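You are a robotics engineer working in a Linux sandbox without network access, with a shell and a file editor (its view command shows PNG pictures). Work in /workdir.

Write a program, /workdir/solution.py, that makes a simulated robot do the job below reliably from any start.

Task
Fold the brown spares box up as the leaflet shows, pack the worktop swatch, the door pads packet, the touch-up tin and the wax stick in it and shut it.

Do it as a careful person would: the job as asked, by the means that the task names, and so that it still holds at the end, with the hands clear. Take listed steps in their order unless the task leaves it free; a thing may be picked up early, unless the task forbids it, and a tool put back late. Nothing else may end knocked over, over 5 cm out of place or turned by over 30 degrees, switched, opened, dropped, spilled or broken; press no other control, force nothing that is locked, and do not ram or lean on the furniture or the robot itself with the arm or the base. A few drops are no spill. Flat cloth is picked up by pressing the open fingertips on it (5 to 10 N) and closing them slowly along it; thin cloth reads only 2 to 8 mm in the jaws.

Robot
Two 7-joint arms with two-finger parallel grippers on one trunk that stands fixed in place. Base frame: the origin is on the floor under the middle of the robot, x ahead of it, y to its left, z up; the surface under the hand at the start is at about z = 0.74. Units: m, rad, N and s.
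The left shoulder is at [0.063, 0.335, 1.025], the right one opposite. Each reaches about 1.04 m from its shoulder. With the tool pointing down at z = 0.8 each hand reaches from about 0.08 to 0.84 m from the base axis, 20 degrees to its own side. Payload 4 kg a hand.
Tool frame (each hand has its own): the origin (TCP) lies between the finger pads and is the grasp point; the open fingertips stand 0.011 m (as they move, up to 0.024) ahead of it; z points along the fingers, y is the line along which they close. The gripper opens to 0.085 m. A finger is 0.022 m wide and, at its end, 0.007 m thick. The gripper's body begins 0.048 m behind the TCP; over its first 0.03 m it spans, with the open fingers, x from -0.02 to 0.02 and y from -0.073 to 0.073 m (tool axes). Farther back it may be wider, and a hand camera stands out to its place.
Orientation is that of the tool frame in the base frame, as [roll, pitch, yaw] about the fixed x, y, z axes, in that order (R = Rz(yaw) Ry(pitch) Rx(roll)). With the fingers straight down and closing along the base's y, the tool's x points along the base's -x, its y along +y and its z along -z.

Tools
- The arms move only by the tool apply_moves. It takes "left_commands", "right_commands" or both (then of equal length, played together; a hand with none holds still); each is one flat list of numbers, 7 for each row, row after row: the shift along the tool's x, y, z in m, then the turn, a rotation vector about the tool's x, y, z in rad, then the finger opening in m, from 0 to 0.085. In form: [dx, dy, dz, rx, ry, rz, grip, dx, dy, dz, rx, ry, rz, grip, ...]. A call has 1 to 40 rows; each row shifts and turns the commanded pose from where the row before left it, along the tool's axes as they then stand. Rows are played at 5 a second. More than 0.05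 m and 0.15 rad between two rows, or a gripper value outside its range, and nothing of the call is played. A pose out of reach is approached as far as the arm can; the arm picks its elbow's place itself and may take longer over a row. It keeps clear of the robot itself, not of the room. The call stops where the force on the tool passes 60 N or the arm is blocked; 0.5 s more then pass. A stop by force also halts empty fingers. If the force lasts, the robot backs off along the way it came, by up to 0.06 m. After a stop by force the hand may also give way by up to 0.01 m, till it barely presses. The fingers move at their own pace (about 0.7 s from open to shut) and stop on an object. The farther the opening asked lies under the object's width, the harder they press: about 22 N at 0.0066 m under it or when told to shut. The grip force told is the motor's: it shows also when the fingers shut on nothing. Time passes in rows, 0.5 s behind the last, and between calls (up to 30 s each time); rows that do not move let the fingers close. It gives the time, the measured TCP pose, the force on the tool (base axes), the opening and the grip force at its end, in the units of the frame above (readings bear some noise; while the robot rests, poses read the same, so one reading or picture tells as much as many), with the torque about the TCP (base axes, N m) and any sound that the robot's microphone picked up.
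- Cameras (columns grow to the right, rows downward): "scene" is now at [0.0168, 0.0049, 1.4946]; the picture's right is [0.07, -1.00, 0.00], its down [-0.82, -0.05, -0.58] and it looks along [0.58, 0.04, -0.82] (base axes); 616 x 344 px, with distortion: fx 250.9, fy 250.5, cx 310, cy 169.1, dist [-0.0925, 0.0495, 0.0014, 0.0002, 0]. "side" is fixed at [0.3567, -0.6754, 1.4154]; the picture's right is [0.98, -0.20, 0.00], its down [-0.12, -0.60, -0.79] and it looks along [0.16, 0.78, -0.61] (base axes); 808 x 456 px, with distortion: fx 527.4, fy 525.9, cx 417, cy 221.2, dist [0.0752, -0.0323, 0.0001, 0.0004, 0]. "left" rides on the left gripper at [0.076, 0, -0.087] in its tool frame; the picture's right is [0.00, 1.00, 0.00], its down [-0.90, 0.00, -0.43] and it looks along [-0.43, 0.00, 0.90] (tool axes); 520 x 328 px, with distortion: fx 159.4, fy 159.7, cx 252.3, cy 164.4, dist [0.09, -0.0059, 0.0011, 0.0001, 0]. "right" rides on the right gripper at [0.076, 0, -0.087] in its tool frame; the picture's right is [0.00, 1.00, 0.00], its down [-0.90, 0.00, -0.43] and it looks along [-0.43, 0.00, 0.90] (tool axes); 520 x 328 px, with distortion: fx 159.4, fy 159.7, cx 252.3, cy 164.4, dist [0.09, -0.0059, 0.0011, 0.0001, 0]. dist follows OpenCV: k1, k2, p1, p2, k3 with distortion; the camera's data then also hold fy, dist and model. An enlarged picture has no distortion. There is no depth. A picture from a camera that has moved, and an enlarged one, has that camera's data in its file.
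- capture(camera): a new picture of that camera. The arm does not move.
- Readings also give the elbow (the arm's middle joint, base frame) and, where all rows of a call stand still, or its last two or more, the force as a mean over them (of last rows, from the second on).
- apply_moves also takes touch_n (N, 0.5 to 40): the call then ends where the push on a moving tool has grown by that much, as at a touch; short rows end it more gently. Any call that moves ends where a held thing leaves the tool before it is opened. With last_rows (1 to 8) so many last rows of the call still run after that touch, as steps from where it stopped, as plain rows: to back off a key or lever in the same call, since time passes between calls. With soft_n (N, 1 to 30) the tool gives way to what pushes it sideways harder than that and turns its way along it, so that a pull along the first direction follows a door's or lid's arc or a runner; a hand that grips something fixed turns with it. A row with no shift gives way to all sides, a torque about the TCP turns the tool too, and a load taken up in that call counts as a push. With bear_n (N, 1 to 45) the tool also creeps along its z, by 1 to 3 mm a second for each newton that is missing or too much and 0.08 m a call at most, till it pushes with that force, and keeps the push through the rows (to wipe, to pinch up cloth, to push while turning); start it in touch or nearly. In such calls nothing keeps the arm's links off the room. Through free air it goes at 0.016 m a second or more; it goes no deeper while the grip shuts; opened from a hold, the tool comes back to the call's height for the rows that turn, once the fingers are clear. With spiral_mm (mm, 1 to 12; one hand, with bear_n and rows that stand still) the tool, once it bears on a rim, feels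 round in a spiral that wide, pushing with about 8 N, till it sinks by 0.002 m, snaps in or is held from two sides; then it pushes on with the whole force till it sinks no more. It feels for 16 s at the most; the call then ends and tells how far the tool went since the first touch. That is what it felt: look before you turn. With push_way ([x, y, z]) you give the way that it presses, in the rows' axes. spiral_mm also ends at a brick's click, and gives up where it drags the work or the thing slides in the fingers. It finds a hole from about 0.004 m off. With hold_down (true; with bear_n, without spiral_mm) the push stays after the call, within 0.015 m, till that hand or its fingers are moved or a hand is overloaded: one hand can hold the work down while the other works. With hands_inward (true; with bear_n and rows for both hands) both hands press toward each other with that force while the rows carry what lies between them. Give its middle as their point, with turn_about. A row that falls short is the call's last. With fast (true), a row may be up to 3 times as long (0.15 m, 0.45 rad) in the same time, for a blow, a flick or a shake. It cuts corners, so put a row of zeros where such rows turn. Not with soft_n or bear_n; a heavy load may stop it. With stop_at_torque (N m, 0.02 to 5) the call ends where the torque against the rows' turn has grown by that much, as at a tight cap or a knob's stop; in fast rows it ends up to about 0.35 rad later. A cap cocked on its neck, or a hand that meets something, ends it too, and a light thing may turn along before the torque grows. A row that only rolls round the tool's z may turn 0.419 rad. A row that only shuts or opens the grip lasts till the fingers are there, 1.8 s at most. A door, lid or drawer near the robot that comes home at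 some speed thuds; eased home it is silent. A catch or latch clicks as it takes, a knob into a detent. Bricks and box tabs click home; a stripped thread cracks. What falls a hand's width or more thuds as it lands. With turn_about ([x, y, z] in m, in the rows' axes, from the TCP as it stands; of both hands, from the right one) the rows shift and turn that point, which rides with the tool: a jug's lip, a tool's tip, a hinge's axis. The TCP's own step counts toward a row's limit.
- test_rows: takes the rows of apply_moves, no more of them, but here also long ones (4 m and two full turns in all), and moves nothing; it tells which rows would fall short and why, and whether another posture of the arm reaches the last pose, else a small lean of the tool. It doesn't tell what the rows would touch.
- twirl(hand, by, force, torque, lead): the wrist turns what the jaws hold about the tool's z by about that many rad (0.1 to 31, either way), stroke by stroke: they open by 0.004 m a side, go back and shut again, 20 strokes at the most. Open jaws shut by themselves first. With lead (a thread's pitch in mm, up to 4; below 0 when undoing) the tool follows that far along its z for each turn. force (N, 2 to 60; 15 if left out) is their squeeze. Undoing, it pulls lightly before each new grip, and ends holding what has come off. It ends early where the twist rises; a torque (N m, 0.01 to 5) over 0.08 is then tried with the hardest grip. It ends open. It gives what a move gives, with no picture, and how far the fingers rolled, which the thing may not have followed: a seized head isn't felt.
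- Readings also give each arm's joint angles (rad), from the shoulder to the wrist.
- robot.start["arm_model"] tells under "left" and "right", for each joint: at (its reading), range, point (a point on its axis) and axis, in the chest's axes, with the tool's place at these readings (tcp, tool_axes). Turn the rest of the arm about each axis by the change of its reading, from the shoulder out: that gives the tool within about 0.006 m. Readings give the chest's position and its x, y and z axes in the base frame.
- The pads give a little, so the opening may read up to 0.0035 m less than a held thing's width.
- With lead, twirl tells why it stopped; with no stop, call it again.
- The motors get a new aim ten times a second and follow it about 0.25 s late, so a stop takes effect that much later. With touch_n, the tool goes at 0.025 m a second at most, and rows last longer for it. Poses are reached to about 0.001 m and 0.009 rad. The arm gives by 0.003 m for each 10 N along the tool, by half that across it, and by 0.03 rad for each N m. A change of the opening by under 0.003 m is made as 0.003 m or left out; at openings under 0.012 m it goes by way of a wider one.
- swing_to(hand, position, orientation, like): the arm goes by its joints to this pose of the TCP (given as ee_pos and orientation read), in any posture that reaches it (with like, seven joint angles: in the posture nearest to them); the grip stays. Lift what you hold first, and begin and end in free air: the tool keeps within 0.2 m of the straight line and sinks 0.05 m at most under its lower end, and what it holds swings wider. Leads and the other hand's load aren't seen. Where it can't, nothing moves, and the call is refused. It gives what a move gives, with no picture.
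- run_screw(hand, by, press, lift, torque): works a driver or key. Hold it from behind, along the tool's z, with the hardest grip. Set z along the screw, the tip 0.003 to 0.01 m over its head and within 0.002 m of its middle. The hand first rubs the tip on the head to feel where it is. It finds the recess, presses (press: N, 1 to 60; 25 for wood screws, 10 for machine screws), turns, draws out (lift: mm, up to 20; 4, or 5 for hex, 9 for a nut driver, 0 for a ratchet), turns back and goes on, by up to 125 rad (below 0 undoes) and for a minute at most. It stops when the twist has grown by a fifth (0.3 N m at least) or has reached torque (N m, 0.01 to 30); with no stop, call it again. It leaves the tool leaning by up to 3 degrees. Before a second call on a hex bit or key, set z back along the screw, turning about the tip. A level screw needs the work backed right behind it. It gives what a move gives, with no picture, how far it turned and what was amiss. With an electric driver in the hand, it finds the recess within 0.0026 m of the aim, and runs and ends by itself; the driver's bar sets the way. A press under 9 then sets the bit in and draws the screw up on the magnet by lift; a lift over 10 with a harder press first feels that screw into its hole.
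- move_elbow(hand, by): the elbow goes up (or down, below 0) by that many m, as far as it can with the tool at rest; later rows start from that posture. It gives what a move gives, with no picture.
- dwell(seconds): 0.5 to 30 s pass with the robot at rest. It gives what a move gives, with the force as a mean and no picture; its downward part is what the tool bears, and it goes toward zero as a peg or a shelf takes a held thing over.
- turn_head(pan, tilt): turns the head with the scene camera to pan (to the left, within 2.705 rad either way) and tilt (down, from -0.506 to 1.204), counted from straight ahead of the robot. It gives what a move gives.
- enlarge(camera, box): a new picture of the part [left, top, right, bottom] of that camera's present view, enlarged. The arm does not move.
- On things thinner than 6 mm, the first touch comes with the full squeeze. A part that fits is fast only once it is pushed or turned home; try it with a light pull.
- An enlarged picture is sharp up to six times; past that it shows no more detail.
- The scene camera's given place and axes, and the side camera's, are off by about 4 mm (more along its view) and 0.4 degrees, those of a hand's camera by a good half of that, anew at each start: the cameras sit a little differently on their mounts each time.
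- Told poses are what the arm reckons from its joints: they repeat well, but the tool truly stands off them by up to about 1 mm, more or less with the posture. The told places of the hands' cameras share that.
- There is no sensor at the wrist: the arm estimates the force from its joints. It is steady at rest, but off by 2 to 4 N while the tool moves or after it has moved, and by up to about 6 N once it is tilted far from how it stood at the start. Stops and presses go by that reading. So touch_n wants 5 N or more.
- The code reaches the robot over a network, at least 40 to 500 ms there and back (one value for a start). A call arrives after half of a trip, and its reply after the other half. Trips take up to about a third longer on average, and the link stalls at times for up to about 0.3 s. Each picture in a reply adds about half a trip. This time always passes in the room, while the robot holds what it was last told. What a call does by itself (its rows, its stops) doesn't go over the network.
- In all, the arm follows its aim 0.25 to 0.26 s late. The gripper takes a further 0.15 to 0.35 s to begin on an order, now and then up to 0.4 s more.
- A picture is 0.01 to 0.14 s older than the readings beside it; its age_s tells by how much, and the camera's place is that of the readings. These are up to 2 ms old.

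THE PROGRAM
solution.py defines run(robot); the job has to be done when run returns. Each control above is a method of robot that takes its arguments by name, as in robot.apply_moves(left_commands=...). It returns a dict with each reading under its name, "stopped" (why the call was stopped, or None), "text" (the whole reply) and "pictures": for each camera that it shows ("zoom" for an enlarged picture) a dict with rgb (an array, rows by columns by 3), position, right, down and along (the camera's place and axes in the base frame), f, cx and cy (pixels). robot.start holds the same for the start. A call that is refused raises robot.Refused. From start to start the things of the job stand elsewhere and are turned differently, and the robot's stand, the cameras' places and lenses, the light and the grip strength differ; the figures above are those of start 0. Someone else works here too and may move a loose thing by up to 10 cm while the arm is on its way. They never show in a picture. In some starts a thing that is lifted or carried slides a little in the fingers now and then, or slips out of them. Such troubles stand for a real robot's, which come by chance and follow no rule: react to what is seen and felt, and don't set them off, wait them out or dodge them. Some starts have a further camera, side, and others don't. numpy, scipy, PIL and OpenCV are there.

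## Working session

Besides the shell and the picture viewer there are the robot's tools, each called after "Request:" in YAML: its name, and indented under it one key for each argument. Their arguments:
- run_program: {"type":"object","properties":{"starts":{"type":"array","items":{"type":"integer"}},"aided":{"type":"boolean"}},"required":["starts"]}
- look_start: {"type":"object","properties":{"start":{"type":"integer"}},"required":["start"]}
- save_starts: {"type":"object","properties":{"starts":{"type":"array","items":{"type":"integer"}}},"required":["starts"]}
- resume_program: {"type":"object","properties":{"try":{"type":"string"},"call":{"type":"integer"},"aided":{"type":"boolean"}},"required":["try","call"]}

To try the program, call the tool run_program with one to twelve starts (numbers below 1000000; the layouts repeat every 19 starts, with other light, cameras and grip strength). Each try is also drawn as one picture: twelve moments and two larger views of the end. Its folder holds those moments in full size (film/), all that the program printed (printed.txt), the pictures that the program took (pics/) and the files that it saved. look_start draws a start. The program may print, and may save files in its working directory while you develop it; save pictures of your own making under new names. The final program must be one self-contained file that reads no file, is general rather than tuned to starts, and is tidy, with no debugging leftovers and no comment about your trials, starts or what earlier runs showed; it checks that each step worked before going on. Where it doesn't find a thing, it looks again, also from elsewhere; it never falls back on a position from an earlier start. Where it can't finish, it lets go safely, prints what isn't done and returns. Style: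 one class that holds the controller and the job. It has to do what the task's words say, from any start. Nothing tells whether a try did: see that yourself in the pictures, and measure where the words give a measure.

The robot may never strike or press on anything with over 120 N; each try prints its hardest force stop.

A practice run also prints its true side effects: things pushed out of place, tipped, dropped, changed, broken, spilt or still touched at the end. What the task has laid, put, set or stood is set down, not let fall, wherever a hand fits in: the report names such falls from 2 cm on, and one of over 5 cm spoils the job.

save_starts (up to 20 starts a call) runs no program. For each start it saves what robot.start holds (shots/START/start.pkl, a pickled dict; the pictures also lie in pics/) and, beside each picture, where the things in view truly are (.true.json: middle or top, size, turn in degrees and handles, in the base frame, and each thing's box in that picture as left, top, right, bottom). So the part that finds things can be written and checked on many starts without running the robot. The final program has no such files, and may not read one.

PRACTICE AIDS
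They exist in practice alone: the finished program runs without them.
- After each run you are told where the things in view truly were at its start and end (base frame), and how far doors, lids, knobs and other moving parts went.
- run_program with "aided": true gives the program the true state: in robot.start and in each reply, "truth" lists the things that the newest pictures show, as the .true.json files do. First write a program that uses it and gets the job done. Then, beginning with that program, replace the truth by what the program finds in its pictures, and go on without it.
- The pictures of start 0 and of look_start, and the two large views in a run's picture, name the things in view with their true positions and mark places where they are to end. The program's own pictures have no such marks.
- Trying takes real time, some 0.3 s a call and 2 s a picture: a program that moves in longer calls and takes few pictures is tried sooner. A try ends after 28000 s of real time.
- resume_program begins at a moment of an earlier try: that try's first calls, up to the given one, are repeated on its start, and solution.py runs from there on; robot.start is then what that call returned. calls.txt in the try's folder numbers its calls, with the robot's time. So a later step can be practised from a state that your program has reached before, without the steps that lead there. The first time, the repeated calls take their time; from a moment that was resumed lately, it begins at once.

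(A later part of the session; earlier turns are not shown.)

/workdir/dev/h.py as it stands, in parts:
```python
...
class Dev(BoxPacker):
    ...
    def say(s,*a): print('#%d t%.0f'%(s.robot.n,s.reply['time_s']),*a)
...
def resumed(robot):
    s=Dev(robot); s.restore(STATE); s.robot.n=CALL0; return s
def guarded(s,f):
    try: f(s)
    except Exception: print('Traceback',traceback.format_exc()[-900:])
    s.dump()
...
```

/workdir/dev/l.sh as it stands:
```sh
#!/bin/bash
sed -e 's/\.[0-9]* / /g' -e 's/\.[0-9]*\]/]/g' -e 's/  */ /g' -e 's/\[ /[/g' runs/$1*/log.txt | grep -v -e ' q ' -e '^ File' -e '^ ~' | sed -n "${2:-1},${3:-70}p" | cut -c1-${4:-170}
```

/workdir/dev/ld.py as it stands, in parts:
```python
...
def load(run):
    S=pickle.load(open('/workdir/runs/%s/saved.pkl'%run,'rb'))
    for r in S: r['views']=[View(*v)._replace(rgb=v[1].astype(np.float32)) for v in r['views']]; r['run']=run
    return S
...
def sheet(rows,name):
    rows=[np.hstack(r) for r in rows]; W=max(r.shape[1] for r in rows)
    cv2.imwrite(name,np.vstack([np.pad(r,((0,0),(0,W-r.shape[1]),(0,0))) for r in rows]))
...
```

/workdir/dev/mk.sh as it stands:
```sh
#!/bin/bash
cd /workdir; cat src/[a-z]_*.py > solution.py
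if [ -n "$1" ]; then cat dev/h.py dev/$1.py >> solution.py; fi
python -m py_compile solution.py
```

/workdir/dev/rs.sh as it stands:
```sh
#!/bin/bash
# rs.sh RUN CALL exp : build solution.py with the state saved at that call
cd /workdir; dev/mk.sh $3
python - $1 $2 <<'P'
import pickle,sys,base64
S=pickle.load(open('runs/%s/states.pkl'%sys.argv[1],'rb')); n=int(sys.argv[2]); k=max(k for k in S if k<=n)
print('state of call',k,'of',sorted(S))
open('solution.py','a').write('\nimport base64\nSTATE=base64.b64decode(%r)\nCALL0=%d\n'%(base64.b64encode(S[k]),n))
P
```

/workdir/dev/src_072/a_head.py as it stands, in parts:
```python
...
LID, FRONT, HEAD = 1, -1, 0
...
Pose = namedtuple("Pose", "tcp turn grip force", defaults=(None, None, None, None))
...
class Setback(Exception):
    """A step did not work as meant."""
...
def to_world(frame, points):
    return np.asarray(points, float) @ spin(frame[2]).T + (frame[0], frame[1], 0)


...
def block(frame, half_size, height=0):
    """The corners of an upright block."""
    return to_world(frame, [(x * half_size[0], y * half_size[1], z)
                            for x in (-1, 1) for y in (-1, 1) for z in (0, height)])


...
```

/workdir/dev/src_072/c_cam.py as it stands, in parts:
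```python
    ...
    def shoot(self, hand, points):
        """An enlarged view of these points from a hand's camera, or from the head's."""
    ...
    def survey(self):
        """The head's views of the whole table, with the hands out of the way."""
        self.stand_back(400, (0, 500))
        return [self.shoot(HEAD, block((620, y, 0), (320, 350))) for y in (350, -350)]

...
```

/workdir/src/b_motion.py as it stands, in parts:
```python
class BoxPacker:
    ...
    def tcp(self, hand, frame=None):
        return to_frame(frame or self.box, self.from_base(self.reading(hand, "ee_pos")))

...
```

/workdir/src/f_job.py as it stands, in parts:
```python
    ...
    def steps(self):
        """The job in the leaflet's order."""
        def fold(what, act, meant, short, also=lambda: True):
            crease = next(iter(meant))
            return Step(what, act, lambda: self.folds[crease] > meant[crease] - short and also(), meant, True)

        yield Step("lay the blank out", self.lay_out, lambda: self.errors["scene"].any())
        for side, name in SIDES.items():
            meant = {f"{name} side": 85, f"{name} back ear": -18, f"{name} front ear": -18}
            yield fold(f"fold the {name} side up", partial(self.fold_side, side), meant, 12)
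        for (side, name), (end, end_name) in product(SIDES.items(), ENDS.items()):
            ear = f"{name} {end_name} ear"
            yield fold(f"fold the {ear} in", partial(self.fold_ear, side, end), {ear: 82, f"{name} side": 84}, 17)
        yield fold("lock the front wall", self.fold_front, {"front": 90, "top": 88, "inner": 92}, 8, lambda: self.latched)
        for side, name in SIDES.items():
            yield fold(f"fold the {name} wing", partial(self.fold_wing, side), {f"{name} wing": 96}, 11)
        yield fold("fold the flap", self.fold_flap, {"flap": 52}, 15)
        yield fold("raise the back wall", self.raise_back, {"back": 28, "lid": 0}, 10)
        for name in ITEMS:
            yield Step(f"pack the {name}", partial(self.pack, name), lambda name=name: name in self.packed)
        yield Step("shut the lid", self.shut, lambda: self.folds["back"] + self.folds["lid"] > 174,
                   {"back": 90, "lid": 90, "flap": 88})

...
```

Request:
resume_program:
  try: "runs/075_start1916"
  call: 405
  aided: true

```text
start 1916: the program ran to its end; ended at 844 s after 43 calls; force stops 0; side effects: none; picture: runs/076_start1916/film.png
truly, at the start (base frame, m): brown spares box middle [0.543, 0.092, 0.741], turned -159.0 degrees; worktop swatch middle [0.57, 0.36, 0.75], turned 15.0 degrees; brown spares box inside top [0.543, 0.09, 0.743], turned -159.0 degrees; door pads packet middle [0.644, -0.406, 0.75], turned 126.0 degrees; touch-up tin middle [0.453, 0.357, 0.753], turned 178.0 degrees; wax stick middle [0.585, 0.482, 0.749], turned -127.0 degrees; brown spares box right side middle [0.431, 0.049, 0.741], turned to 0.0 degrees (shut 90.0, open 0.0); brown spares box right back ear middle [0.472, -0.056, 0.741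], turned to 0.0 degrees (shut 90.0, open 0.0); brown spares box right front ear middle [0.391, 0.154, 0.741], turned to -0.0 degrees (shut 90.0, open 0.0); brown spares box right lid wing middle [0.522, -0.159, 0.741], turned to 0.0 degrees (shut 90.0, open 0.0); brown spares box inner wall middle [0.48, 0.256, 0.741], turned to -0.0 degrees (shut 90.0, open 0.0); brown spares box back wall middle [0.583, -0.015, 0.741], turned to -0.0 degrees (shut 90.0, open 0.0); brown spares box wall top middle [0.491, 0.227, 0.741], turned to -0.0 degrees (shut 90.0, open 0.0); brown spares box left front ear middle [0.613, 0.239, 0.741], turned to -0.0 degrees (shut 90.0, open 0.0); brown spares box front wall middle [0.502, 0.198, 0.741], turned to -0.0 degrees (shut 90.0, open 0.0); brown spares box lid middle [0.622, -0.117, 0.741], turned to 0.0 degrees (shut 90.0, open 0.0)
truly, at the end (base frame, m): brown spares box middle [0.462, 0.052, 0.741], turned -180.0 degrees; worktop swatch middle [0.434, 0.083, 0.753], turned 90.0 degrees; brown spares box inside top [0.462, 0.051, 0.743], turned -180.0 degrees; door pads packet middle [0.489, 0.016, 0.753], turned 90.0 degrees; touch-up tin middle [0.429, 0.015, 0.756], turned -153.0 degrees; wax stick middle [0.499, 0.082, 0.752], turned -180.0 degrees; brown spares box wall top middle [0.461, 0.136, 0.797], turned to 83.1 degrees (shut 90.0, open 0.0); brown spares box front wall middle [0.461, 0.139, 0.769], turned to 89.6 degrees (shut 90.0, open 0.0); brown spares box inner wall middle [0.461, 0.132, 0.77], turned to 96.8 degrees (shut 90.0, open 0.0); brown spares box right front ear middle [0.399, 0.136, 0.769], turned to 89.6 degrees (shut 90.0, open 0.0); brown spares box lid flap middle [0.461, 0.128, 0.767], turned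 to 84.6 degrees (shut 90.0, open 0.0); brown spares box left front ear middle [0.524, 0.136, 0.769], turned to 89.6 degrees (shut 90.0, open 0.0); brown spares box lid middle [0.462, 0.045, 0.793], turned to 94.5 degrees (shut 90.0, open 0.0); brown spares box right lid wing middle [0.377, 0.048, 0.772], turned to 96.3 degrees (shut 90.0, open 0.0); brown spares box right side middle [0.37, 0.052, 0.769], turned to 89.7 degrees (shut 90.0, open 0.0); brown spares box back wall middle [0.462, -0.035, 0.769], turned to 87.9 degrees (shut 90.0, open 0.0)
truly, parts that move: brown spares box right side turns from 90 (shut) to 0 (open) degrees: 0 at the start, 0 to 150.6 on the way, 89.7 at the end; brown spares box right back ear turns from 90 (shut) to 0 (open) degrees: 0 at the start, -42.9 to 159.8 on the way, 89.5 at the end; brown spares box right front ear turns from 90 (shut) to 0 (open) degrees: -0 at the start, -43 to 159.6 on the way, 89.6 at the end; brown spares box right lid wing turns from 90 (shut) to 0 (open) degrees: 0 at the start, 0 to 169.1 on the way, 96.3 at the end; brown spares box inner wall turns from 90 (shut) to 0 (open) degrees: -0 at the start, -0 to 124.7 on the way, 96.8 at the end; brown spares box back wall turns from 90 (shut) to 0 (open) degrees: -0 at the start, -0.1 to 90.5 on the way, 87.9 at the end; brown spares box wall top turns from 90 (shut) to 0 (open) degrees: -0 at the start, -0 to 88.4 on the way, 83.1 at the end; brown spares box left front ear turns from 90 (shut) to 0 (open) degrees: -0 at the start, -41.9 to 161.3 on the way, 89.6 at the end
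 |L [  0.6 265.1 120. ] e[ 0.4 -0.4  0.3] F[0.2 0.2 1.4] w0 |F [ -1.4 -90.4  77.9] e[ 2.6 -0.5  5.2] F[ -2.5   0.5 -10.8] w0
#430 t805 go |L [  0.5 109.1  93.4] e[ 0.5 -0.6  0.5] F[ 0.4 -0.3  2.4] w0 |F [ -1.4 -90.4  77.9] e[ 2.6 -0.5  5.2] F[ -2.6   0.4 -10.7] w0
#431 t808 go |L [-0.1 92.9 82.9] e[ 4.4 -4.6 16.6] F[  0.1   1.8 -25.7] w0 |F [ -1.5 -90.5  77.8] e[ 2.5 -0.6  5.1] F[ -3.1   0.6 -10.2] w0
#432 t811 go |L [-0.2 93.1 82.9] e[ 4.3 -4.4 16.6] F[  0.4   1.4 -26. ] w0 |F [  -0.6 -164.7  131.2] e[-0.6  0.   1.2] F[-2.4 -2.7  0.3] w0
#433 t813 go |L [-0.3 88.3 83.4] e[ 4.3 -4.4 15.7] F[ -0.9   1.3 -23.7] w0 |F [  -0.6 -164.4  130.7] e[-0.6  0.3  0.7] F[-2.4 -2.8  0.3] w0
#434 t815 go |L [-0.3 88.3 83.4] e[ 4.3 -4.4 15.7] F[ -1.2   1.5 -23.9] w0 |F [  -0.7 -106.3  141.4] e[-0.7  0.   1.4] F[-1.7 -0.1 -1. ] w0
#435 t816 go |L [-0.3 88.4 83.4] e[ 4.3 -4.3 15.7] F[ -1.1   1.4 -24.1] w0 |F [   1.  -106.5  139.5] e[ 1.  -0.2 -0.5] F[-0.9 -1.2 -1.5] w0
#436 t822 go |L [-0.3 88.5 83.4] e[ 4.3 -4.2 15.7] F[ -1.1   1.2 -24.2] w0 |F [  1.3 -96.   74.2] e[ 1.3 -0.3 -0.3] F[-2.8 -1.4 -2.1] w0
#437 t823 go |L [-0.2 82.8 82.7] e[ 4.3 -4.1 14.7] F[ -0.4   0.5 -22.9] w0 |F [  0.8 -96.   74.2] e[ 0.8 -0.3 -0.3] F[-2.1 -0.9 -1.6] w0
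#438 t826 go |L [-0.2 82.8 82.7] e[ 4.3 -4.1 14.7] F[ -0.5   0.8 -22.3] w0 |F [   0.7 -114.2  154. ] e[ 0.7 -0.1  0.4] F[-1.7 -0.7 -1.2] w0
#439 t832 go |L [-0.1 82.9 82.7] e[ 4.4 -4.  14.7] F[ -0.7   0.7 -22.3] w0 |F [  0.1 -50.4  80.5] e[ 0.6 -0.1  0.1] F[-0.6 -1.5 -2.2] w0
#440 t834 go |L [ 0.2 78.8 81.5] e[ 3.8 -3.4 11. ] F[ -1.9   0.5 -14.8] w0 |F [ -1.3 -51.4  76.1] e[1.4 0.1 2.2] F[-1.  -0.4 -5.6] w0
#441 t836 go |L [  0.4 104.  114.3] e[ 0.4 -0.2  0.7] F[-0.4  1.5 -0.1] w0 |F [ -1.3 -51.4  76.1] e[1.4 0.1 2.2] F[-0.9 -0.  -5.4] w0
#442 t838 go |L [  0.6 103.8 113.9] e[ 0.6 -0.4  0.3] F[-0.5  1.7 -0.1] w0 |F [  0.6 -50.1 113.7] e[ 0.6 -0.1 -0.3] F[-0.3 -1.1  0.2] w0
#443 t839 go |L [  0.9 102.9 114.1] e[ 0.3 -0.9  0.2] F[-0.7  0.9  0.7] w0 |F [  1.9 -50.  113.6] e[ 1.3  0.1 -0.1] F[ 0.2 -1.   0.1] w0
#444 t840 go |L [  1.3 103.3 150.7] e[ 0.7 -0.5  0.7] F[-0.   0.4  0.1] w0 |F [  1.4 -50.1 149.7] e[ 0.8  0.  -0.3] F[-0.5 -1.9 -0.2] w0
#445 t844 go |L [-31.  309.2 235.6] e[ 0.5 -0.6  0.6] F[-1.6  0.7  0.4] w85 |F [ -27.3 -190.3  234.3] e[ 1.2 -0.1 -0.7] F[-0.2 -2.  -1.3] w85
#448 t844 box [460.8 -51.6  -0.2] err [-1.2  0.4 -0.2] back=88/88 lid=89/94 flap=69/85
#448 t844     q [31, 15, 24, 104, -7, 62, -5] [42, 16, 39, 105, -11, 63, 1]
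```

```bash
cd /workdir; grep -h "back=.*lid=.*flap=" runs/06[4-9]*/log.txt runs/07*/log.txt | cut -c1-120; grep -v " go " runs/076_start1916/log.txt | cut -c1-170
```

```text
#474 t896 box [465.8 -63.9  -0.9] err [0.8 0.1 0.1] back=89/90 lid=87/92 flap=72/88
#483 t973 box [466.6 -64.2   0.5] err [-0.4 -0.2 -0.5] back=89/90 lid=87/92 flap=71/88
#474 t874 box [517.2 -64.2   1. ] err [ 0.2 -1.2  0. ] back=90/90 lid=92/92 flap=72/88
#474 t878 box [462.6 -65.    0.2] err [0.6 1.  0.2] back=90/90 lid=92/92 flap=74/88
#475 t967 box [465.5 -64.4  -0.1] err [-0.5 -0.4 -0.1] back=90/90 lid=92/92 flap=75/88
#470 t926 box [463.6 -68.9  -0.5] err [-0.4 -0.9  0.5] back=89/90 lid=92/92 flap=75/88
#487 t855 box [512.9 -62.9  -0.3] err [-1.1 -0.9 -0.3] back=90/90 lid=87/92 flap=72/88
#481 t838 box [463.7 -63.7  -0.3] err [ 0.7 -1.7 -0.3] back=90/90 lid=87/92 flap=72/88
#508 t944 box [466.7 -63.   -0.7] err [ 0.7 -1.   0.3] back=90/90 lid=87/92 flap=72/88
#473 t826 box [466.7 -67.7  -0.2] back=90 lid=92 flap=75
#428 t797 box [461.9 -61.8  -0.4] back=90 lid=92 flap=75
#465 t898 box [466.1 -62.9  -0.5] back=89 lid=88 flap=72
#500 t895 box [519.5 -79.5  -0.2] back=89 lid=92 flap=75
#425 t785 box [461.4 -61.1  -0.3] err [-0.6  0.9 -0.3] back=87/87 lid=80/80 flap=90/93
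#448 t844 box [460.8 -51.6  -0.2] err [-1.2  0.4 -0.2] back=88/88 lid=89/94 flap=69/85
#405 t738 == shut the lid
#416 t776 before abort |L [-0.3 91.6 80.6] e[ 4.2 -1.1 12.9] F[ -2.4  -4.  -22.8] w0 |F [  0.1 -97.2  79.9] e[ 0.2 -1.4  5.4] F[  0.1   3.6 -12.9] w0
Trying to shut the lid: test abort.
#425 t785 box [461.4 -61.1  -0.3] err [-0.6  0.9 -0.3] back=87/87 lid=80/80 flap=90/93
#425 t785     q [20, 15, 10, 104, -3, 62, -9] [54, 19, 56, 105, -17, 65, 8]
#448 t844 box [460.8 -51.6  -0.2] err [-1.2  0.4 -0.2] back=88/88 lid=89/94 flap=69/85
#448 t844     q [31, 15, 24, 104, -7, 62, -5] [42, 16, 39, 105, -11, 63, 1]
```

```bash
cd /workdir; for k in "fs=.*fbe=.*ffe" "ns=.*nbe=.*nfe" "\(fbe\|ffe\|nbe\|nfe\)=[0-9/]* [fn]s=" "front=" "fw=" "nw=" " flap=[0-9/]*$" "back=[0-9/]* lid=[-0-9/]*$"; do echo "-- $k"; grep -h -e "$k" runs/068*/log.txt runs/072*/log.txt runs/075*/log.txt | sed 's/.*\] *//' | tr '\n' ';' | cut -c1-900; echo; done
```

```text
-- fs=.*fbe=.*ffe
fs=87/86 fbe=-23/-23 ffe=-23/-23;fs=86/85 fbe=-18/-18 ffe=-18/-18;fs=86/85 fbe=-19/-19 ffe=-18/-19;fs=86/85 fbe=-17/-17 ffe=-17/-17;fs=86/84 fbe=-16/-16 ffe=-16/-16;fs=86/85 fbe=-17/-17 ffe=-17/-17;fs=86/85 fbe=-18/-18 ffe=-18/-18;fs=86/86 fbe=-20/-20 ffe=-20/-20;fs=85/84 fbe=-17/-17 ffe=-17/-17;fs=86/85 fbe=-22/-22 ffe=-22/-22;fs=85/85 fbe=-17/-18 ffe=-17/-18;fs=85 fbe=-17 ffe=-17;fs=85 fbe=-18 ffe=-18;fs=85 fbe=-15 ffe=-16;fs=2 fbe=1 ffe=-0;fs=2 fbe=1 ffe=-1;fs=85 fbe=-17 ffe=-17;

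-- ns=.*nbe=.*nfe
ns=84/85 nbe=-16/-17 nfe=-17/-17;ns=83/85 nbe=-18/-19 nfe=-18/-19;ns=85/85 nbe=-19/-19 nfe=-18/-19;ns=85/86 nbe=-18/-19 nfe=-19/-19;ns=83/84 nbe=-14/-16 nfe=-14/-16;ns=85/85 nbe=-18/-19 nfe=-18/-19;ns=84/85 nbe=-15/-16 nfe=-16/-16;ns=85/85 nbe=-17/-18 nfe=-17/-18;ns=83/84 nbe=-16/-17 nfe=-17/-17;ns=84/85 nbe=-18/-19 nfe=-18/-19;ns=85/86 nbe=-19/-20 nfe=-19/-20;ns=84 nbe=-17 nfe=-18;ns=84 nbe=-18 nfe=-18;ns=84 nbe=-15 nfe=-15;ns=84 nbe=-16 nfe=-16;

-- \(fbe\|ffe\|nbe\|nfe\)=[0-9/]* [fn]s=
fbe=82/82 fs=85/84;ffe=83/83 fs=84/84;nbe=82/83 ns=83/84;nfe=85/82 ns=84/84;fbe=84/83 fs=84/84;ffe=81/81 fs=85/84;nbe=82/81 ns=83/84;nfe=85/82 ns=83/84;fbe=82/82 fs=85/84;ffe=83/82 fs=84/84;nbe=83/82 ns=84/84;nfe=85/81 ns=84/84;fbe=82/82 fs=85/84;ffe=84/83 fs=85/84;nbe=83/83 ns=84/84;nfe=84/82 ns=84/84;fbe=87/86 fs=85/84;ffe=82/80 fs=85/84;nbe=83/81 ns=83/84;nfe=85/82 ns=84/84;fbe=82/81 fs=85/84;ffe=84/82 fs=85/84;nbe=82/82 ns=86/84;nfe=79/81 ns=87/84;fbe=84/83 fs=85/84;ffe=82/80 fs=85/84;nbe=82/82 ns=84/84;nfe=86/83 ns=84/84;fbe=84/83 fs=85/84;ffe=82/81 fs=85/84;nbe=86/85 ns=83/84;nfe=83/81 ns=83/84;fbe=84/83 fs=85/84;ffe=82/81 fs=85/84;nbe=82/81 ns=85/84;nfe=82/81 ns=86/84;fbe=81/80 fs=84/84;ffe=83/82 fs=85/84;nbe=83/82 ns=85/84;nfe=80/79 ns=85/84;fbe=83/82 fs=84/84;ffe=82/81 fs=84/84;nbe=84/81 ns=83/84;nfe=85/82 ns=84/84;fbe=84 fs=84;ffe=82 fs=84;nbe=82 ns=84;nfe=83 ns=85;fbe=82 fs=84

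-- front=
front=53/52 top=34/39 inner=79/72;front=90/90 top=72/84 inner=92/96;front=49/49 top=38/40 inner=74/70;front=47/46 top=39/40 inner=73/70;front=90/90 top=76/82 inner=92/97;front=90/90 top=76/88 inner=92/91;front=90/90 top=97/84 inner=90/95;front=90/90 top=97/88 inner=91/91;front=89/90 top=95/88 inner=91/91;front=51/51 top=21/15 inner=57/63;front=90/90 top=97/86 inner=89/94;front=90/90 top=76/88 inner=92/92;front=90/90 top=92/88 inner=96/91;front=90/90 top=76/84 inner=92/95;front=90/90 top=97/83 inner=90/96;front=90 top=97 inner=90;front=90 top=93 inner=93;front=90 top=97 inner=90;front=90 top=96 inner=89;

-- fw=
fw=102/99;fw=100/98;fw=101/99;fw=101/98;fw=101/98;fw=100/98;fw=101/99;fw=100/97;fw=101/97;fw=99;fw=100;fw=101;fw=101;

-- nw=
nw=96/96;nw=97/95;nw=97/96;nw=94/94;nw=97/96;nw=96/96;nw=96/95;nw=96/95;nw=96/96;nw=97;nw=97;nw=96;nw=97;

--  flap=[0-9/]*$
flap=49/50;back=89/90 lid=87/92 flap=72/88;flap=52/52;back=89/90 lid=87/92 flap=71/88;flap=50/50;back=90/90 lid=92/92 flap=72/88;flap=50/50;back=90/90 lid=92/92 flap=74/88;flap=51/52;back=90/90 lid=92/92 flap=75/88;flap=50/51;back=89/90 lid=92/92 flap=75/88;flap=49/50;back=90/90 lid=87/92 flap=72/88;flap=49/50;back=90/90 lid=87/92 flap=72/88;flap=51/52;back=90/90 lid=87/92 flap=72/88;flap=51;back=90 lid=92 flap=75;flap=51;back=90 lid=92 flap=75;flap=50;back=89 lid=88 flap=72;flap=51;back=89 lid=92 flap=75;

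-- back=[0-9/]* lid=[-0-9/]*$
back=27 lid=1/-0;back=27 lid=2/-0;back=28 lid=0/-0;back=26 lid=3/1;back=26 lid=2/-0;back=27 lid=1/-0;back=27 lid=4/2;back=26 lid=6/3;back=26 lid=3/1;back=25 lid=4;back=24 lid=5;back=27 lid=1;back=26 lid=2;
```

```bash
cd /workdir; grep -l "held thing left\|slipped out" runs/06*/log.txt runs/07*/log.txt; for f in $(grep -l "Trying to pack" runs/06*/log.txt runs/07*/log.txt); do echo "== $f"; grep -B5 -A9 "Trying to pack" $f | grep -v " q " | sed -e 's/\.[0-9]* / /g' -e 's/  */ /g' | cut -c1-190; done | head -80
```

```text
runs/068_start1906/log.txt
runs/068_start1909/log.txt
runs/072_start1914/log.txt
== runs/068_start1909/log.txt
#333 t715 packed at [28 33.6] 272
#339 t723 box [466 -63 0.4] err [-0 -0 -0.6] 
#339 t723 == pack the touch-up tin
#344 t730 items touc [ 708 -351 96 ][ 0 -1 ] work [ 483 -402 77 ][-1 1.2] wax [ 787 -246 169 ][0 0.2]
 match touch left foot 0 0 [ 707 -350 94 ]
Trying to pack the touch-up tin: the move was stopped: stopped in row 4 (left hand): the held thing left the tool; the commanded pose is now the measured one.
#363 t762 box [466 -63 0.4] err [-0 -0 -0.6] 
#368 t768 items touc [ 538 -213 75 ][0 0.2] work [ 483 -402 77 ][-1 1.2] wax [ 787 -246 169 ][0 0.2]
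 match touch left foot 0 0 [ 537 -213 77 ]
 match touch left foot 42 0 [430 -25 36 ]
 match touch left foot 3 0 [432 -25 36 ]
#385 t800 packed at [-33 37.7] 36
#391 t806 box [466 -63 1.1] err [-0 0 0.1] 
#391 t806 == pack the worktop swatch
#396 t813 items work [ 483 -402 77 ][-1 1.2] wax [ 787 -246 169 ][0 0.2]
== runs/068_start1910/log.txt
#286 t560 == raise the back wall
#303 t599 box [516 -63 0.9] err [-0 -1 -0.1] back=28 lid=0/-0
#303 t599 == pack the door pads packet
#308 t605 items door [512 406 302 ][-0 -1 ] touc [ 703 -380 167 ][-0 0.8] work [ 806 -257 90 ][-0 0.6] wax [ 674 -461 154 ][0 0.6]
 match door right foot 0 0 [512 406 302 ]
Trying to pack the door pads packet: the grasp missed the door pads packet.
#324 t631 box [516 -63 0.9] err [-0 -1 -0.1] 
#329 t638 items door [505 339 302 ][ 0 -1.2] touc [ 703 -380 167 ][-0 0.8] work [ 806 -257 90 ][-0 0.6] wax [ 674 -461 154 ][0 0.6]
 match door right foot 0 0 [504 340 302 ]
 match door right foot 42 0 [544 -30 90 ]
 match door right foot 3 0 [544 -31 90 ]
#348 t673 packed at [28 32 ] 90
#354 t679 box [516 -63 0.9] err [-0 -1 -0.1] 
#354 t679 == pack the touch-up tin
#359 t684 items touc [ 703 -380 167 ][-0 0.8] work [ 806 -257 90 ][-0 0.6] wax [ 674 -461 154 ][0 0.6]
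== runs/072_start1914/log.txt
#373 t730 box [466 -61 -0.5] err [ 1 -0 0.5] 
#373 t730 == pack the worktop swatch
#378 t737 items work [ 469 -369 161.][1 1.] wax [ 755 -198 116 ][0 0.2]
 match workt left foot 0 0 [ 469 -369 161.]
Trying to pack the worktop swatch: the move was stopped: stopped in row 2 (left hand): the held thing left the tool; the commanded pose is now the measured one.
#395 t760 box [466 -61 -0.5] err [ 1 -0 0.5] 
#400 t766 items work [ 470 -367 159 ][0 0.4] wax [ 756 -198 116 ][1 0.2]
 match workt left foot 0 0 [ 470 -367 159 ]
 match workt left foot 42 0 [439 -88 88 ]
 match workt left foot 3 0 [438 -88 88 ]
#417 t793 packed at [-27 -27.3] 88
#423 t799 box [466 -61 -0.5] err [ 1 -0 0.5] 
#423 t799 == pack the wax stick
#428 t805 items wax [ 755 -198 116 ][0 0.2]
 match wax s left foot 0 0 [ 755 -197 114 ]
 match wax s left foot 0 0 [ 711 -355 114 ]
Trying to pack the wax stick: the grasp missed the wax stick.
#457 t846 box [466 -61 -0.5] err [ 1 -0 0.5] 
#462 t852 items wax [ 635 -334 118 ][ 0 -0.6]
 match wax s left foot 0 0 [ 635 -333 116 ]
 match wax s left foot 42 0 [507 -91 0 ]
 match wax s left foot 3 0 [505 -91 0 ]
#479 t879 packed at [ 38 -29.7] 0
#485 t884 box [466 -61 -0.5] err [ 1 -0 0.5] 
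```

```bash
cd /workdir; sed -i 's/self.folds\["lid"\] > 174/self.folds["lid"] > 173/' src/f_*; cat > dev/x12.py <<'E'
LOUD=0
DROP=dict(DROPS)
def job(s):
    g=s.go; pics=[]
    def pic():
        v=s.shoot(HEAD,block((*to_world(s.box,(0,-20,0))[:2],0),(170,170),60)); pics.append(cv2.resize(np.clip(v.rgb*90,0,255).astype(np.uint8)[...,::-1],(400,300)))
        p=pics+[pics[0]*0]*(-len(pics)%3); cv2.imwrite('sheet.png',np.vstack([np.hstack(p[i:i+3]) for i in range(0,len(p),3)]))
    def go(ways,*a,**k):
        if s.load and s.load.name[:3] in DROP and len(ways[s.load.hand])==3 and ways[s.load.hand][0].tcp is not None:
            h=s.load.hand; w=ways[h]; at=DROP.pop(s.load.name[:3]); a0,b0=np.array(w[0].tcp),np.array(w[1].tcp)
            ts=np.linspace(0,1,101); P=a0+ts[:,None]*(b0-a0); t=ts[np.argmin(abs((abs(P[:,:2])-(91.6,86.6)).max(1)-at))]
            t0=s.aim[h].turn-(s.box[2],0,0)
            g({h:[w[0],Pose(a0+t*(b0-a0),t0+t*(np.array(w[1].turn)-t0))]},30); g({h:[Pose(grip=s.load.width+12)]*4}); s.say('drop at',s.tcp(h))
            raise Setback('test drop')
        return g(ways,*a,**k)
    s.go=go
    fi=s.find_items
    def find_items(v):
        pic(); fi(v)
    s.find_items=find_items
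    steps(s,'pack the door','pack the wax'); s.survey(); pic()
def run(robot): guarded(resumed(robot),job)
E
sed -i 's/^DROP=.*/DROP={"doo":25,"tou":-12,"wor":8,"wax":-60}/' dev/x12.py; dev/rs.sh 075_start1916 289 x12
```

```text
state of call 289 of [24, 34, 52, 77, 101, 113, 125, 137, 149, 201, 225, 249, 272, 289, 319, 347, 375, 405, 428]
```

Request:
resume_program:
  try: "runs/075_start1916"
  call: 289
  aided: true

```text
start 1916: the program ran to its end; ended at 753 s after 139 calls; force stops 0; side effects: door pads packet was let fall 4 cm into its place; picture: runs/077_start1916/film.png
truly, at the start (base frame, m): brown spares box middle [0.543, 0.092, 0.741], turned -159.0 degrees; worktop swatch middle [0.57, 0.36, 0.75], turned 15.0 degrees; brown spares box inside top [0.543, 0.09, 0.743], turned -159.0 degrees; door pads packet middle [0.644, -0.406, 0.75], turned 126.0 degrees; touch-up tin middle [0.453, 0.357, 0.753], turned 178.0 degrees; wax stick middle [0.585, 0.482, 0.749], turned -127.0 degrees; brown spares box right side middle [0.431, 0.049, 0.741], turned to 0.0 degrees (shut 90.0, open 0.0); brown spares box right back ear middle [0.472, -0.056, 0.741], turned to 0.0 degrees (shut 90.0, open 0.0); brown spares box right front ear middle [0.391, 0.154, 0.741], turned to -0.0 degrees (shut 90.0, open 0.0); brown spares box right lid wing middle [0.522, -0.159, 0.741], turned to 0.0 degrees (shut 90.0, open 0.0); brown spares box inner wall middle [0.48, 0.256, 0.741], turned to -0.0 degrees (shut 90.0, open 0.0); brown spares box back wall middle [0.583, -0.015, 0.741], turned to -0.0 degrees (shut 90.0, open 0.0); brown spares box wall top middle [0.491, 0.227, 0.741], turned to -0.0 degrees (shut 90.0, open 0.0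); brown spares box left front ear middle [0.613, 0.239, 0.741], turned to -0.0 degrees (shut 90.0, open 0.0); brown spares box front wall middle [0.502, 0.198, 0.741], turned to -0.0 degrees (shut 90.0, open 0.0); brown spares box lid middle [0.622, -0.117, 0.741], turned to 0.0 degrees (shut 90.0, open 0.0)
truly, at the end (base frame, m): brown spares box middle [0.462, 0.061, 0.741], turned -180.0 degrees; worktop swatch middle [0.57, 0.36, 0.75], turned 15.0 degrees; brown spares box inside top [0.462, 0.06, 0.743], turned -180.0 degrees; door pads packet middle [0.598, -0.008, 0.772], turned -19.0 degrees; touch-up tin middle [0.453, 0.357, 0.753], turned 178.0 degrees; wax stick middle [0.585, 0.482, 0.749], turned -127.0 degrees; brown spares box lid flap middle [0.464, -0.22, 0.868], turned to 51.3 degrees (shut 90.0, open 0.0); brown spares box right lid wing middle [0.379, -0.139, 0.826], turned to 96.9 degrees (shut 90.0, open 0.0); brown spares box lid middle [0.464, -0.146, 0.806], turned to 2.3 degrees (shut 90.0, open 0.0); brown spares box wall top middle [0.462, 0.145, 0.797], turned to 83.0 degrees (shut 90.0, open 0.0); brown spares box left lid wing middle [0.548, -0.138, 0.826], turned to 98.0 degrees (shut 90.0, open 0.0); brown spares box front wall middle [0.462, 0.148, 0.769], turned to 89.5 degrees (shut 90.0, open 0.0); brown spares box right front ear middle [0.399, 0.144, 0.77], turned to 89.9 degrees (shut 90.0, open 0.0); brown spares box inner wall middle [0.462, 0.141, 0.77], turned to 96.2 degrees (shut 90.0, open 0.0); brown spares box left front ear middle [0.525, 0.145, 0.77], turned to 89.9 degrees (shut 90.0, open 0.0); brown spares box right side middle [0.37, 0.061, 0.769], turned to 88.7 degrees (shut 90.0, open 0.0)
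truly, parts that move: brown spares box right side turns from 90 (shut) to 0 (open) degrees: 0 at the start, 0 to 150.6 on the way, 88.7 at the end; brown spares box right back ear turns from 90 (shut) to 0 (open) degrees: 0 at the start, -42.9 to 159.8 on the way, 82.2 at the end; brown spares box right front ear turns from 90 (shut) to 0 (open) degrees: -0 at the start, -43 to 159.6 on the way, 89.9 at the end; brown spares box right lid wing turns from 90 (shut) to 0 (open) degrees: 0 at the start, 0 to 169.1 on the way, 96.9 at the end; brown spares box inner wall turns from 90 (shut) to 0 (open) degrees: -0 at the start, -0 to 124.7 on the way, 96.2 at the end; brown spares box back wall turns from 90 (shut) to 0 (open) degrees: -0 at the start, -0.1 to 68 on the way, 26.9 at the end; brown spares box wall top turns from 90 (shut) to 0 (open) degrees: -0 at the start, -0 to 88.4 on the way, 83 at the end; brown spares box left front ear turns from 90 (shut) to 0 (open) degrees: -0 at the start, -41.9 to 161.3 on the way, 89.9 at the end
Trying to pack the door pads packet: test drop.
Trying to pack the door pads packet: the door pads packet was not found.
Trying to pack the door pads packet: the door pads packet was not found.
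Trying to pack the door pads packet: the door pads packet was not found.
Traceback Traceback (most recent call last):
  File "solution.py", line 1304, in guarded
    try: f(s)
         ~^^^
  File "solution.py", line 1358, in job
    steps(s,'pack the door','pack the wax'); s.survey(); pic()
    ~~~~~^^^^^^^^^^^^^^^^^^^^^^^^^^^^^^^^^^
  File "solution.py", line 1309, in steps
    for x in L[i:j+1]: s.see_through(x)
                       ~~~~~~~~~~~~~^^^
  File "solution.py", line 1286, in see_through
    s.say('==',step.what); BoxPacker.see_through(s,step)
                           ~~~~~~~~~~~~~~~~~~~~~^^^^^^^^
  File "solution.py", line 1196, in see_through
    raise Setback(f"{TRIES} tries to {step.what} failed")
<run_path>.Setback: 4 tries to pack the door pads packet failed
```

```bash
cd /workdir; dev/l.sh 077 1 30; ls runs/077_start1916
```

```text
#289 t576 == pack the door pads packet
#295 t581 items door [644 407 234 ][0 1] touc [451 -356 2 ][-1 0] work [568 -358 165 ][-1 1] wax [583 -481 126 ][-1 1 ]
 match door right foot 0 0 [643 405 234 ]
#308 t608 drop at [117 55 90]
Trying to pack the door pads packet: test drop.
#317 t617 box [462 -61 -0] err [-0 -0 -0] 
 match door scene foot 0 0 [559 -348 180 ]
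 match door left foot 3 0 [438 -90 0 ]
 match door left foot 23 0 [449 -95 6 ]
 match door right foot 0 0 [615 424 90 ]
 match door left foot 0 0 [565 -361 347 ]
 match door right foot 0 0 [805 291 90 ]
 match door left foot 0 0 [580 -351 155 ]
 match door right foot 0 0 [785 158 90 ]
 match door left foot 0 0 [735 -169 245 ]
 match door right foot 0 0 [308 41 203 ]
 match door left foot 0 0 [322 -220 90 ]
Trying to pack the door pads packet: the door pads packet was not found.
#354 t664 box [462 -61 -0] err [0 0 -0] 
 match door scene foot 0 0 [559 -348 180 ]
 match door left foot 3 0 [437 -86 8 ]
 match door left foot 23 0 [442 -95 4 ]
 match door right foot 0 0 [615 420 90 ]
 match door left foot 0 0 [565 -361 345 ]
 match door right foot 0 0 [805 291 90]
 match door left foot 0 0 [580 -351 155 ]
 match door right foot 0 0 [786 253 90 ]
 match door left foot 0 0 [786 -108 90 ]
 match door right foot 0 0 [308 41 203 ]
 match door left foot 0 0 [292 -126 170 ]
calls.txt
film
film.png
fine.pkl
forces.txt
log.txt
pics
printed.txt
saved.pkl
sheet.png
solution.py
states.pkl
```

View /workdir/runs/077_start1916/sheet.png

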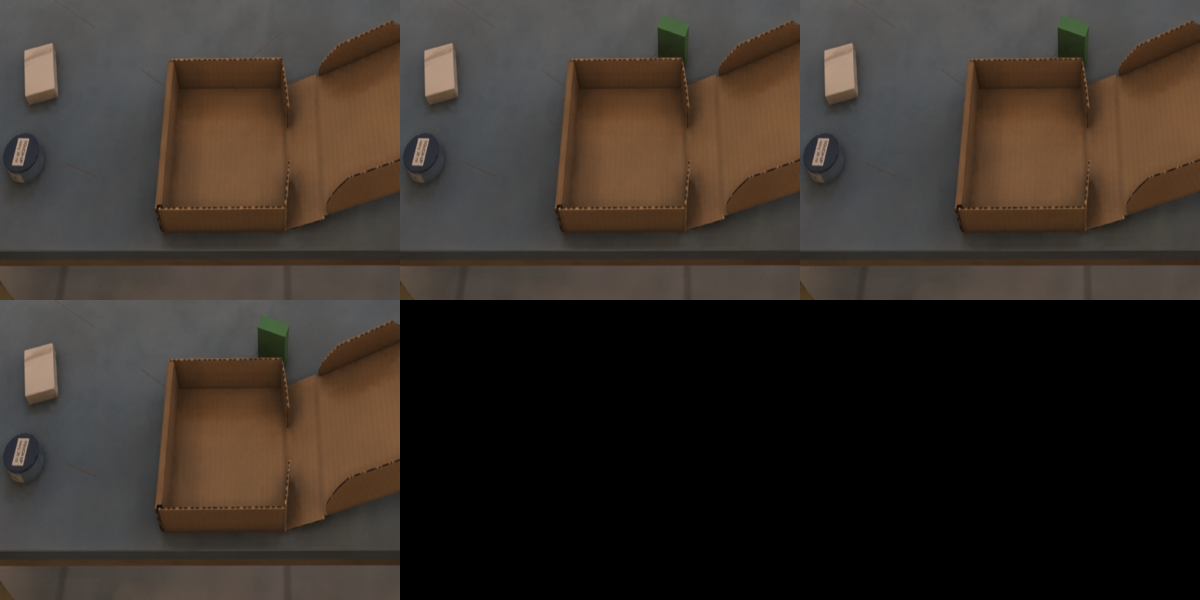

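```bash
cd /workdir; sed -i 's/^DROP=.*/DROP={"doo":-20,"tou":-12,"wor":-45,"wax":-8}/' dev/x12.py; dev/rs.sh 075_start1916 289 x12
```

```text
state of call 289 of [24, 34, 52, 77, 101, 113, 125, 137, 149, 201, 225, 249, 272, 289, 319, 347, 375, 405, 428]
```

Request:
resume_program:
  try: "runs/075_start1916"
  call: 289
  aided: true

```text
start 1916: the program ran to its end; ended at 748 s after 139 calls; force stops 0; side effects: spare pads was dropped, not set down; door pads packet was let fall 5 cm into its place; picture: runs/078_start1916/film.png
truly, at the start (base frame, m): brown spares box middle [0.543, 0.092, 0.741], turned -159.0 degrees; worktop swatch middle [0.57, 0.36, 0.75], turned 15.0 degrees; brown spares box inside top [0.543, 0.09, 0.743], turned -159.0 degrees; door pads packet middle [0.644, -0.406, 0.75], turned 126.0 degrees; touch-up tin middle [0.453, 0.357, 0.753], turned 178.0 degrees; wax stick middle [0.585, 0.482, 0.749], turned -127.0 degrees; brown spares box right side middle [0.431, 0.049, 0.741], turned to 0.0 degrees (shut 90.0, open 0.0); brown spares box right back ear middle [0.472, -0.056, 0.741], turned to 0.0 degrees (shut 90.0, open 0.0); brown spares box right front ear middle [0.391, 0.154, 0.741], turned to -0.0 degrees (shut 90.0, open 0.0); brown spares box right lid wing middle [0.522, -0.159, 0.741], turned to 0.0 degrees (shut 90.0, open 0.0); brown spares box inner wall middle [0.48, 0.256, 0.741], turned to -0.0 degrees (shut 90.0, open 0.0); brown spares box back wall middle [0.583, -0.015, 0.741], turned to -0.0 degrees (shut 90.0, open 0.0); brown spares box wall top middle [0.491, 0.227, 0.741], turned to -0.0 degrees (shut 90.0, open 0.0); brown spares box left front ear middle [0.613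, 0.239, 0.741], turned to -0.0 degrees (shut 90.0, open 0.0); brown spares box front wall middle [0.502, 0.198, 0.741], turned to -0.0 degrees (shut 90.0, open 0.0); brown spares box lid middle [0.622, -0.117, 0.741], turned to 0.0 degrees (shut 90.0, open 0.0)
truly, at the end (base frame, m): brown spares box middle [0.462, 0.062, 0.741], turned -180.0 degrees; worktop swatch middle [0.57, 0.36, 0.75], turned 15.0 degrees; brown spares box inside top [0.462, 0.06, 0.743], turned -180.0 degrees; door pads packet middle [0.484, 0.065, 0.753], turned -31.0 degrees; touch-up tin middle [0.453, 0.357, 0.753], turned 178.0 degrees; wax stick middle [0.585, 0.482, 0.749], turned -127.0 degrees; brown spares box lid flap middle [0.464, -0.221, 0.867], turned to 51.3 degrees (shut 90.0, open 0.0); brown spares box right lid wing middle [0.379, -0.139, 0.826], turned to 96.9 degrees (shut 90.0, open 0.0); brown spares box lid middle [0.464, -0.146, 0.806], turned to 2.2 degrees (shut 90.0, open 0.0); brown spares box wall top middle [0.462, 0.145, 0.797], turned to 83.0 degrees (shut 90.0, open 0.0); brown spares box left lid wing middle [0.548, -0.138, 0.826], turned to 98.0 degrees (shut 90.0, open 0.0); brown spares box front wall middle [0.462, 0.148, 0.769], turned to 89.5 degrees (shut 90.0, open 0.0); brown spares box right front ear middle [0.399, 0.144, 0.77], turned to 89.9 degrees (shut 90.0, open 0.0); brown spares box inner wall middle [0.462, 0.141, 0.77], turned to 96.2 degrees (shut 90.0, open 0.0); brown spares box left front ear middle [0.525, 0.145, 0.77], turned to 89.9 degrees (shut 90.0, open 0.0); brown spares box right side middle [0.37, 0.061, 0.769], turned to 88.7 degrees (shut 90.0, open 0.0)
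truly, parts that move: brown spares box right side turns from 90 (shut) to 0 (open) degrees: 0 at the start, 0 to 88.7 on the way, 88.7 at the end; brown spares box right back ear turns from 90 (shut) to 0 (open) degrees: 0 at the start, 0 to 82.2 on the way, 82.1 at the end; brown spares box right front ear turns from 90 (shut) to 0 (open) degrees: -0 at the start, -0 to 89.9 on the way, 89.9 at the end; brown spares box right lid wing turns from 90 (shut) to 0 (open) degrees: 0 at the start, 0 to 96.9 on the way, 96.9 at the end; brown spares box inner wall turns from 90 (shut) to 0 (open) degrees: -0 at the start, -0 to 96.2 on the way, 96.2 at the end; brown spares box back wall turns from 90 (shut) to 0 (open) degrees: -0 at the start, -0 to 26.9 on the way, 26.6 at the end; brown spares box wall top turns from 90 (shut) to 0 (open) degrees: -0 at the start, -0 to 83 on the way, 83 at the end; brown spares box left front ear turns from 90 (shut) to 0 (open) degrees: -0 at the start, -0 to 89.9 on the way, 89.9 at the end
Trying to pack the door pads packet: test drop.
Trying to pack the door pads packet: the door pads packet was not found.
Trying to pack the door pads packet: the door pads packet was not found.
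Trying to pack the door pads packet: the door pads packet was not found.
Traceback Traceback (most recent call last):
  File "solution.py", line 1304, in guarded
    try: f(s)
         ~^^^
  File "solution.py", line 1358, in job
    steps(s,'pack the door','pack the wax'); s.survey(); pic()
    ~~~~~^^^^^^^^^^^^^^^^^^^^^^^^^^^^^^^^^^
  File "solution.py", line 1309, in steps
    for x in L[i:j+1]: s.see_through(x)
                       ~~~~~~~~~~~~~^^^
  File "solution.py", line 1286, in see_through
    s.say('==',step.what); BoxPacker.see_through(s,step)
                           ~~~~~~~~~~~~~~~~~~~~~^^^^^^^^
  File "solution.py", line 1196, in see_through
    raise Setback(f"{TRIES} tries to {step.what} failed")
<run_path>.Setback: 4 tries to pack the door pads packet failed
```

```bash
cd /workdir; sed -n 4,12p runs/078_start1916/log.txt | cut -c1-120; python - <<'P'
import cv2
im=cv2.imread('runs/078_start1916/sheet.png'); cv2.imwrite('dev/v.png',im[:300,400:800])
P
```

```text
#308 t607 drop at [72.9 45.6 92.5]
Trying to pack the door pads packet: test drop.
#317 t616 box [462.2 -60.7  -0.3] err [ 0.2  1.3 -0.3] 
#317 t616     q [11, 14, -1, 104, 0, 62, -12] [30, 15, 23, 105, -6, 62, -5]
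      match door  scene foot 0 0.54 [ 559.8 -348.2  180. ]
      match door  left foot 3.0 0.49 [484.8 -61.5  32. ]
      match door  left foot 23.0 0.38 [484.8 -62.3  32. ]
      match door  right foot 0 0.15 [615.8 253.4  88. ]
      match door  left foot 0 0.44 [ 565.6 -361.4  347. ]
```

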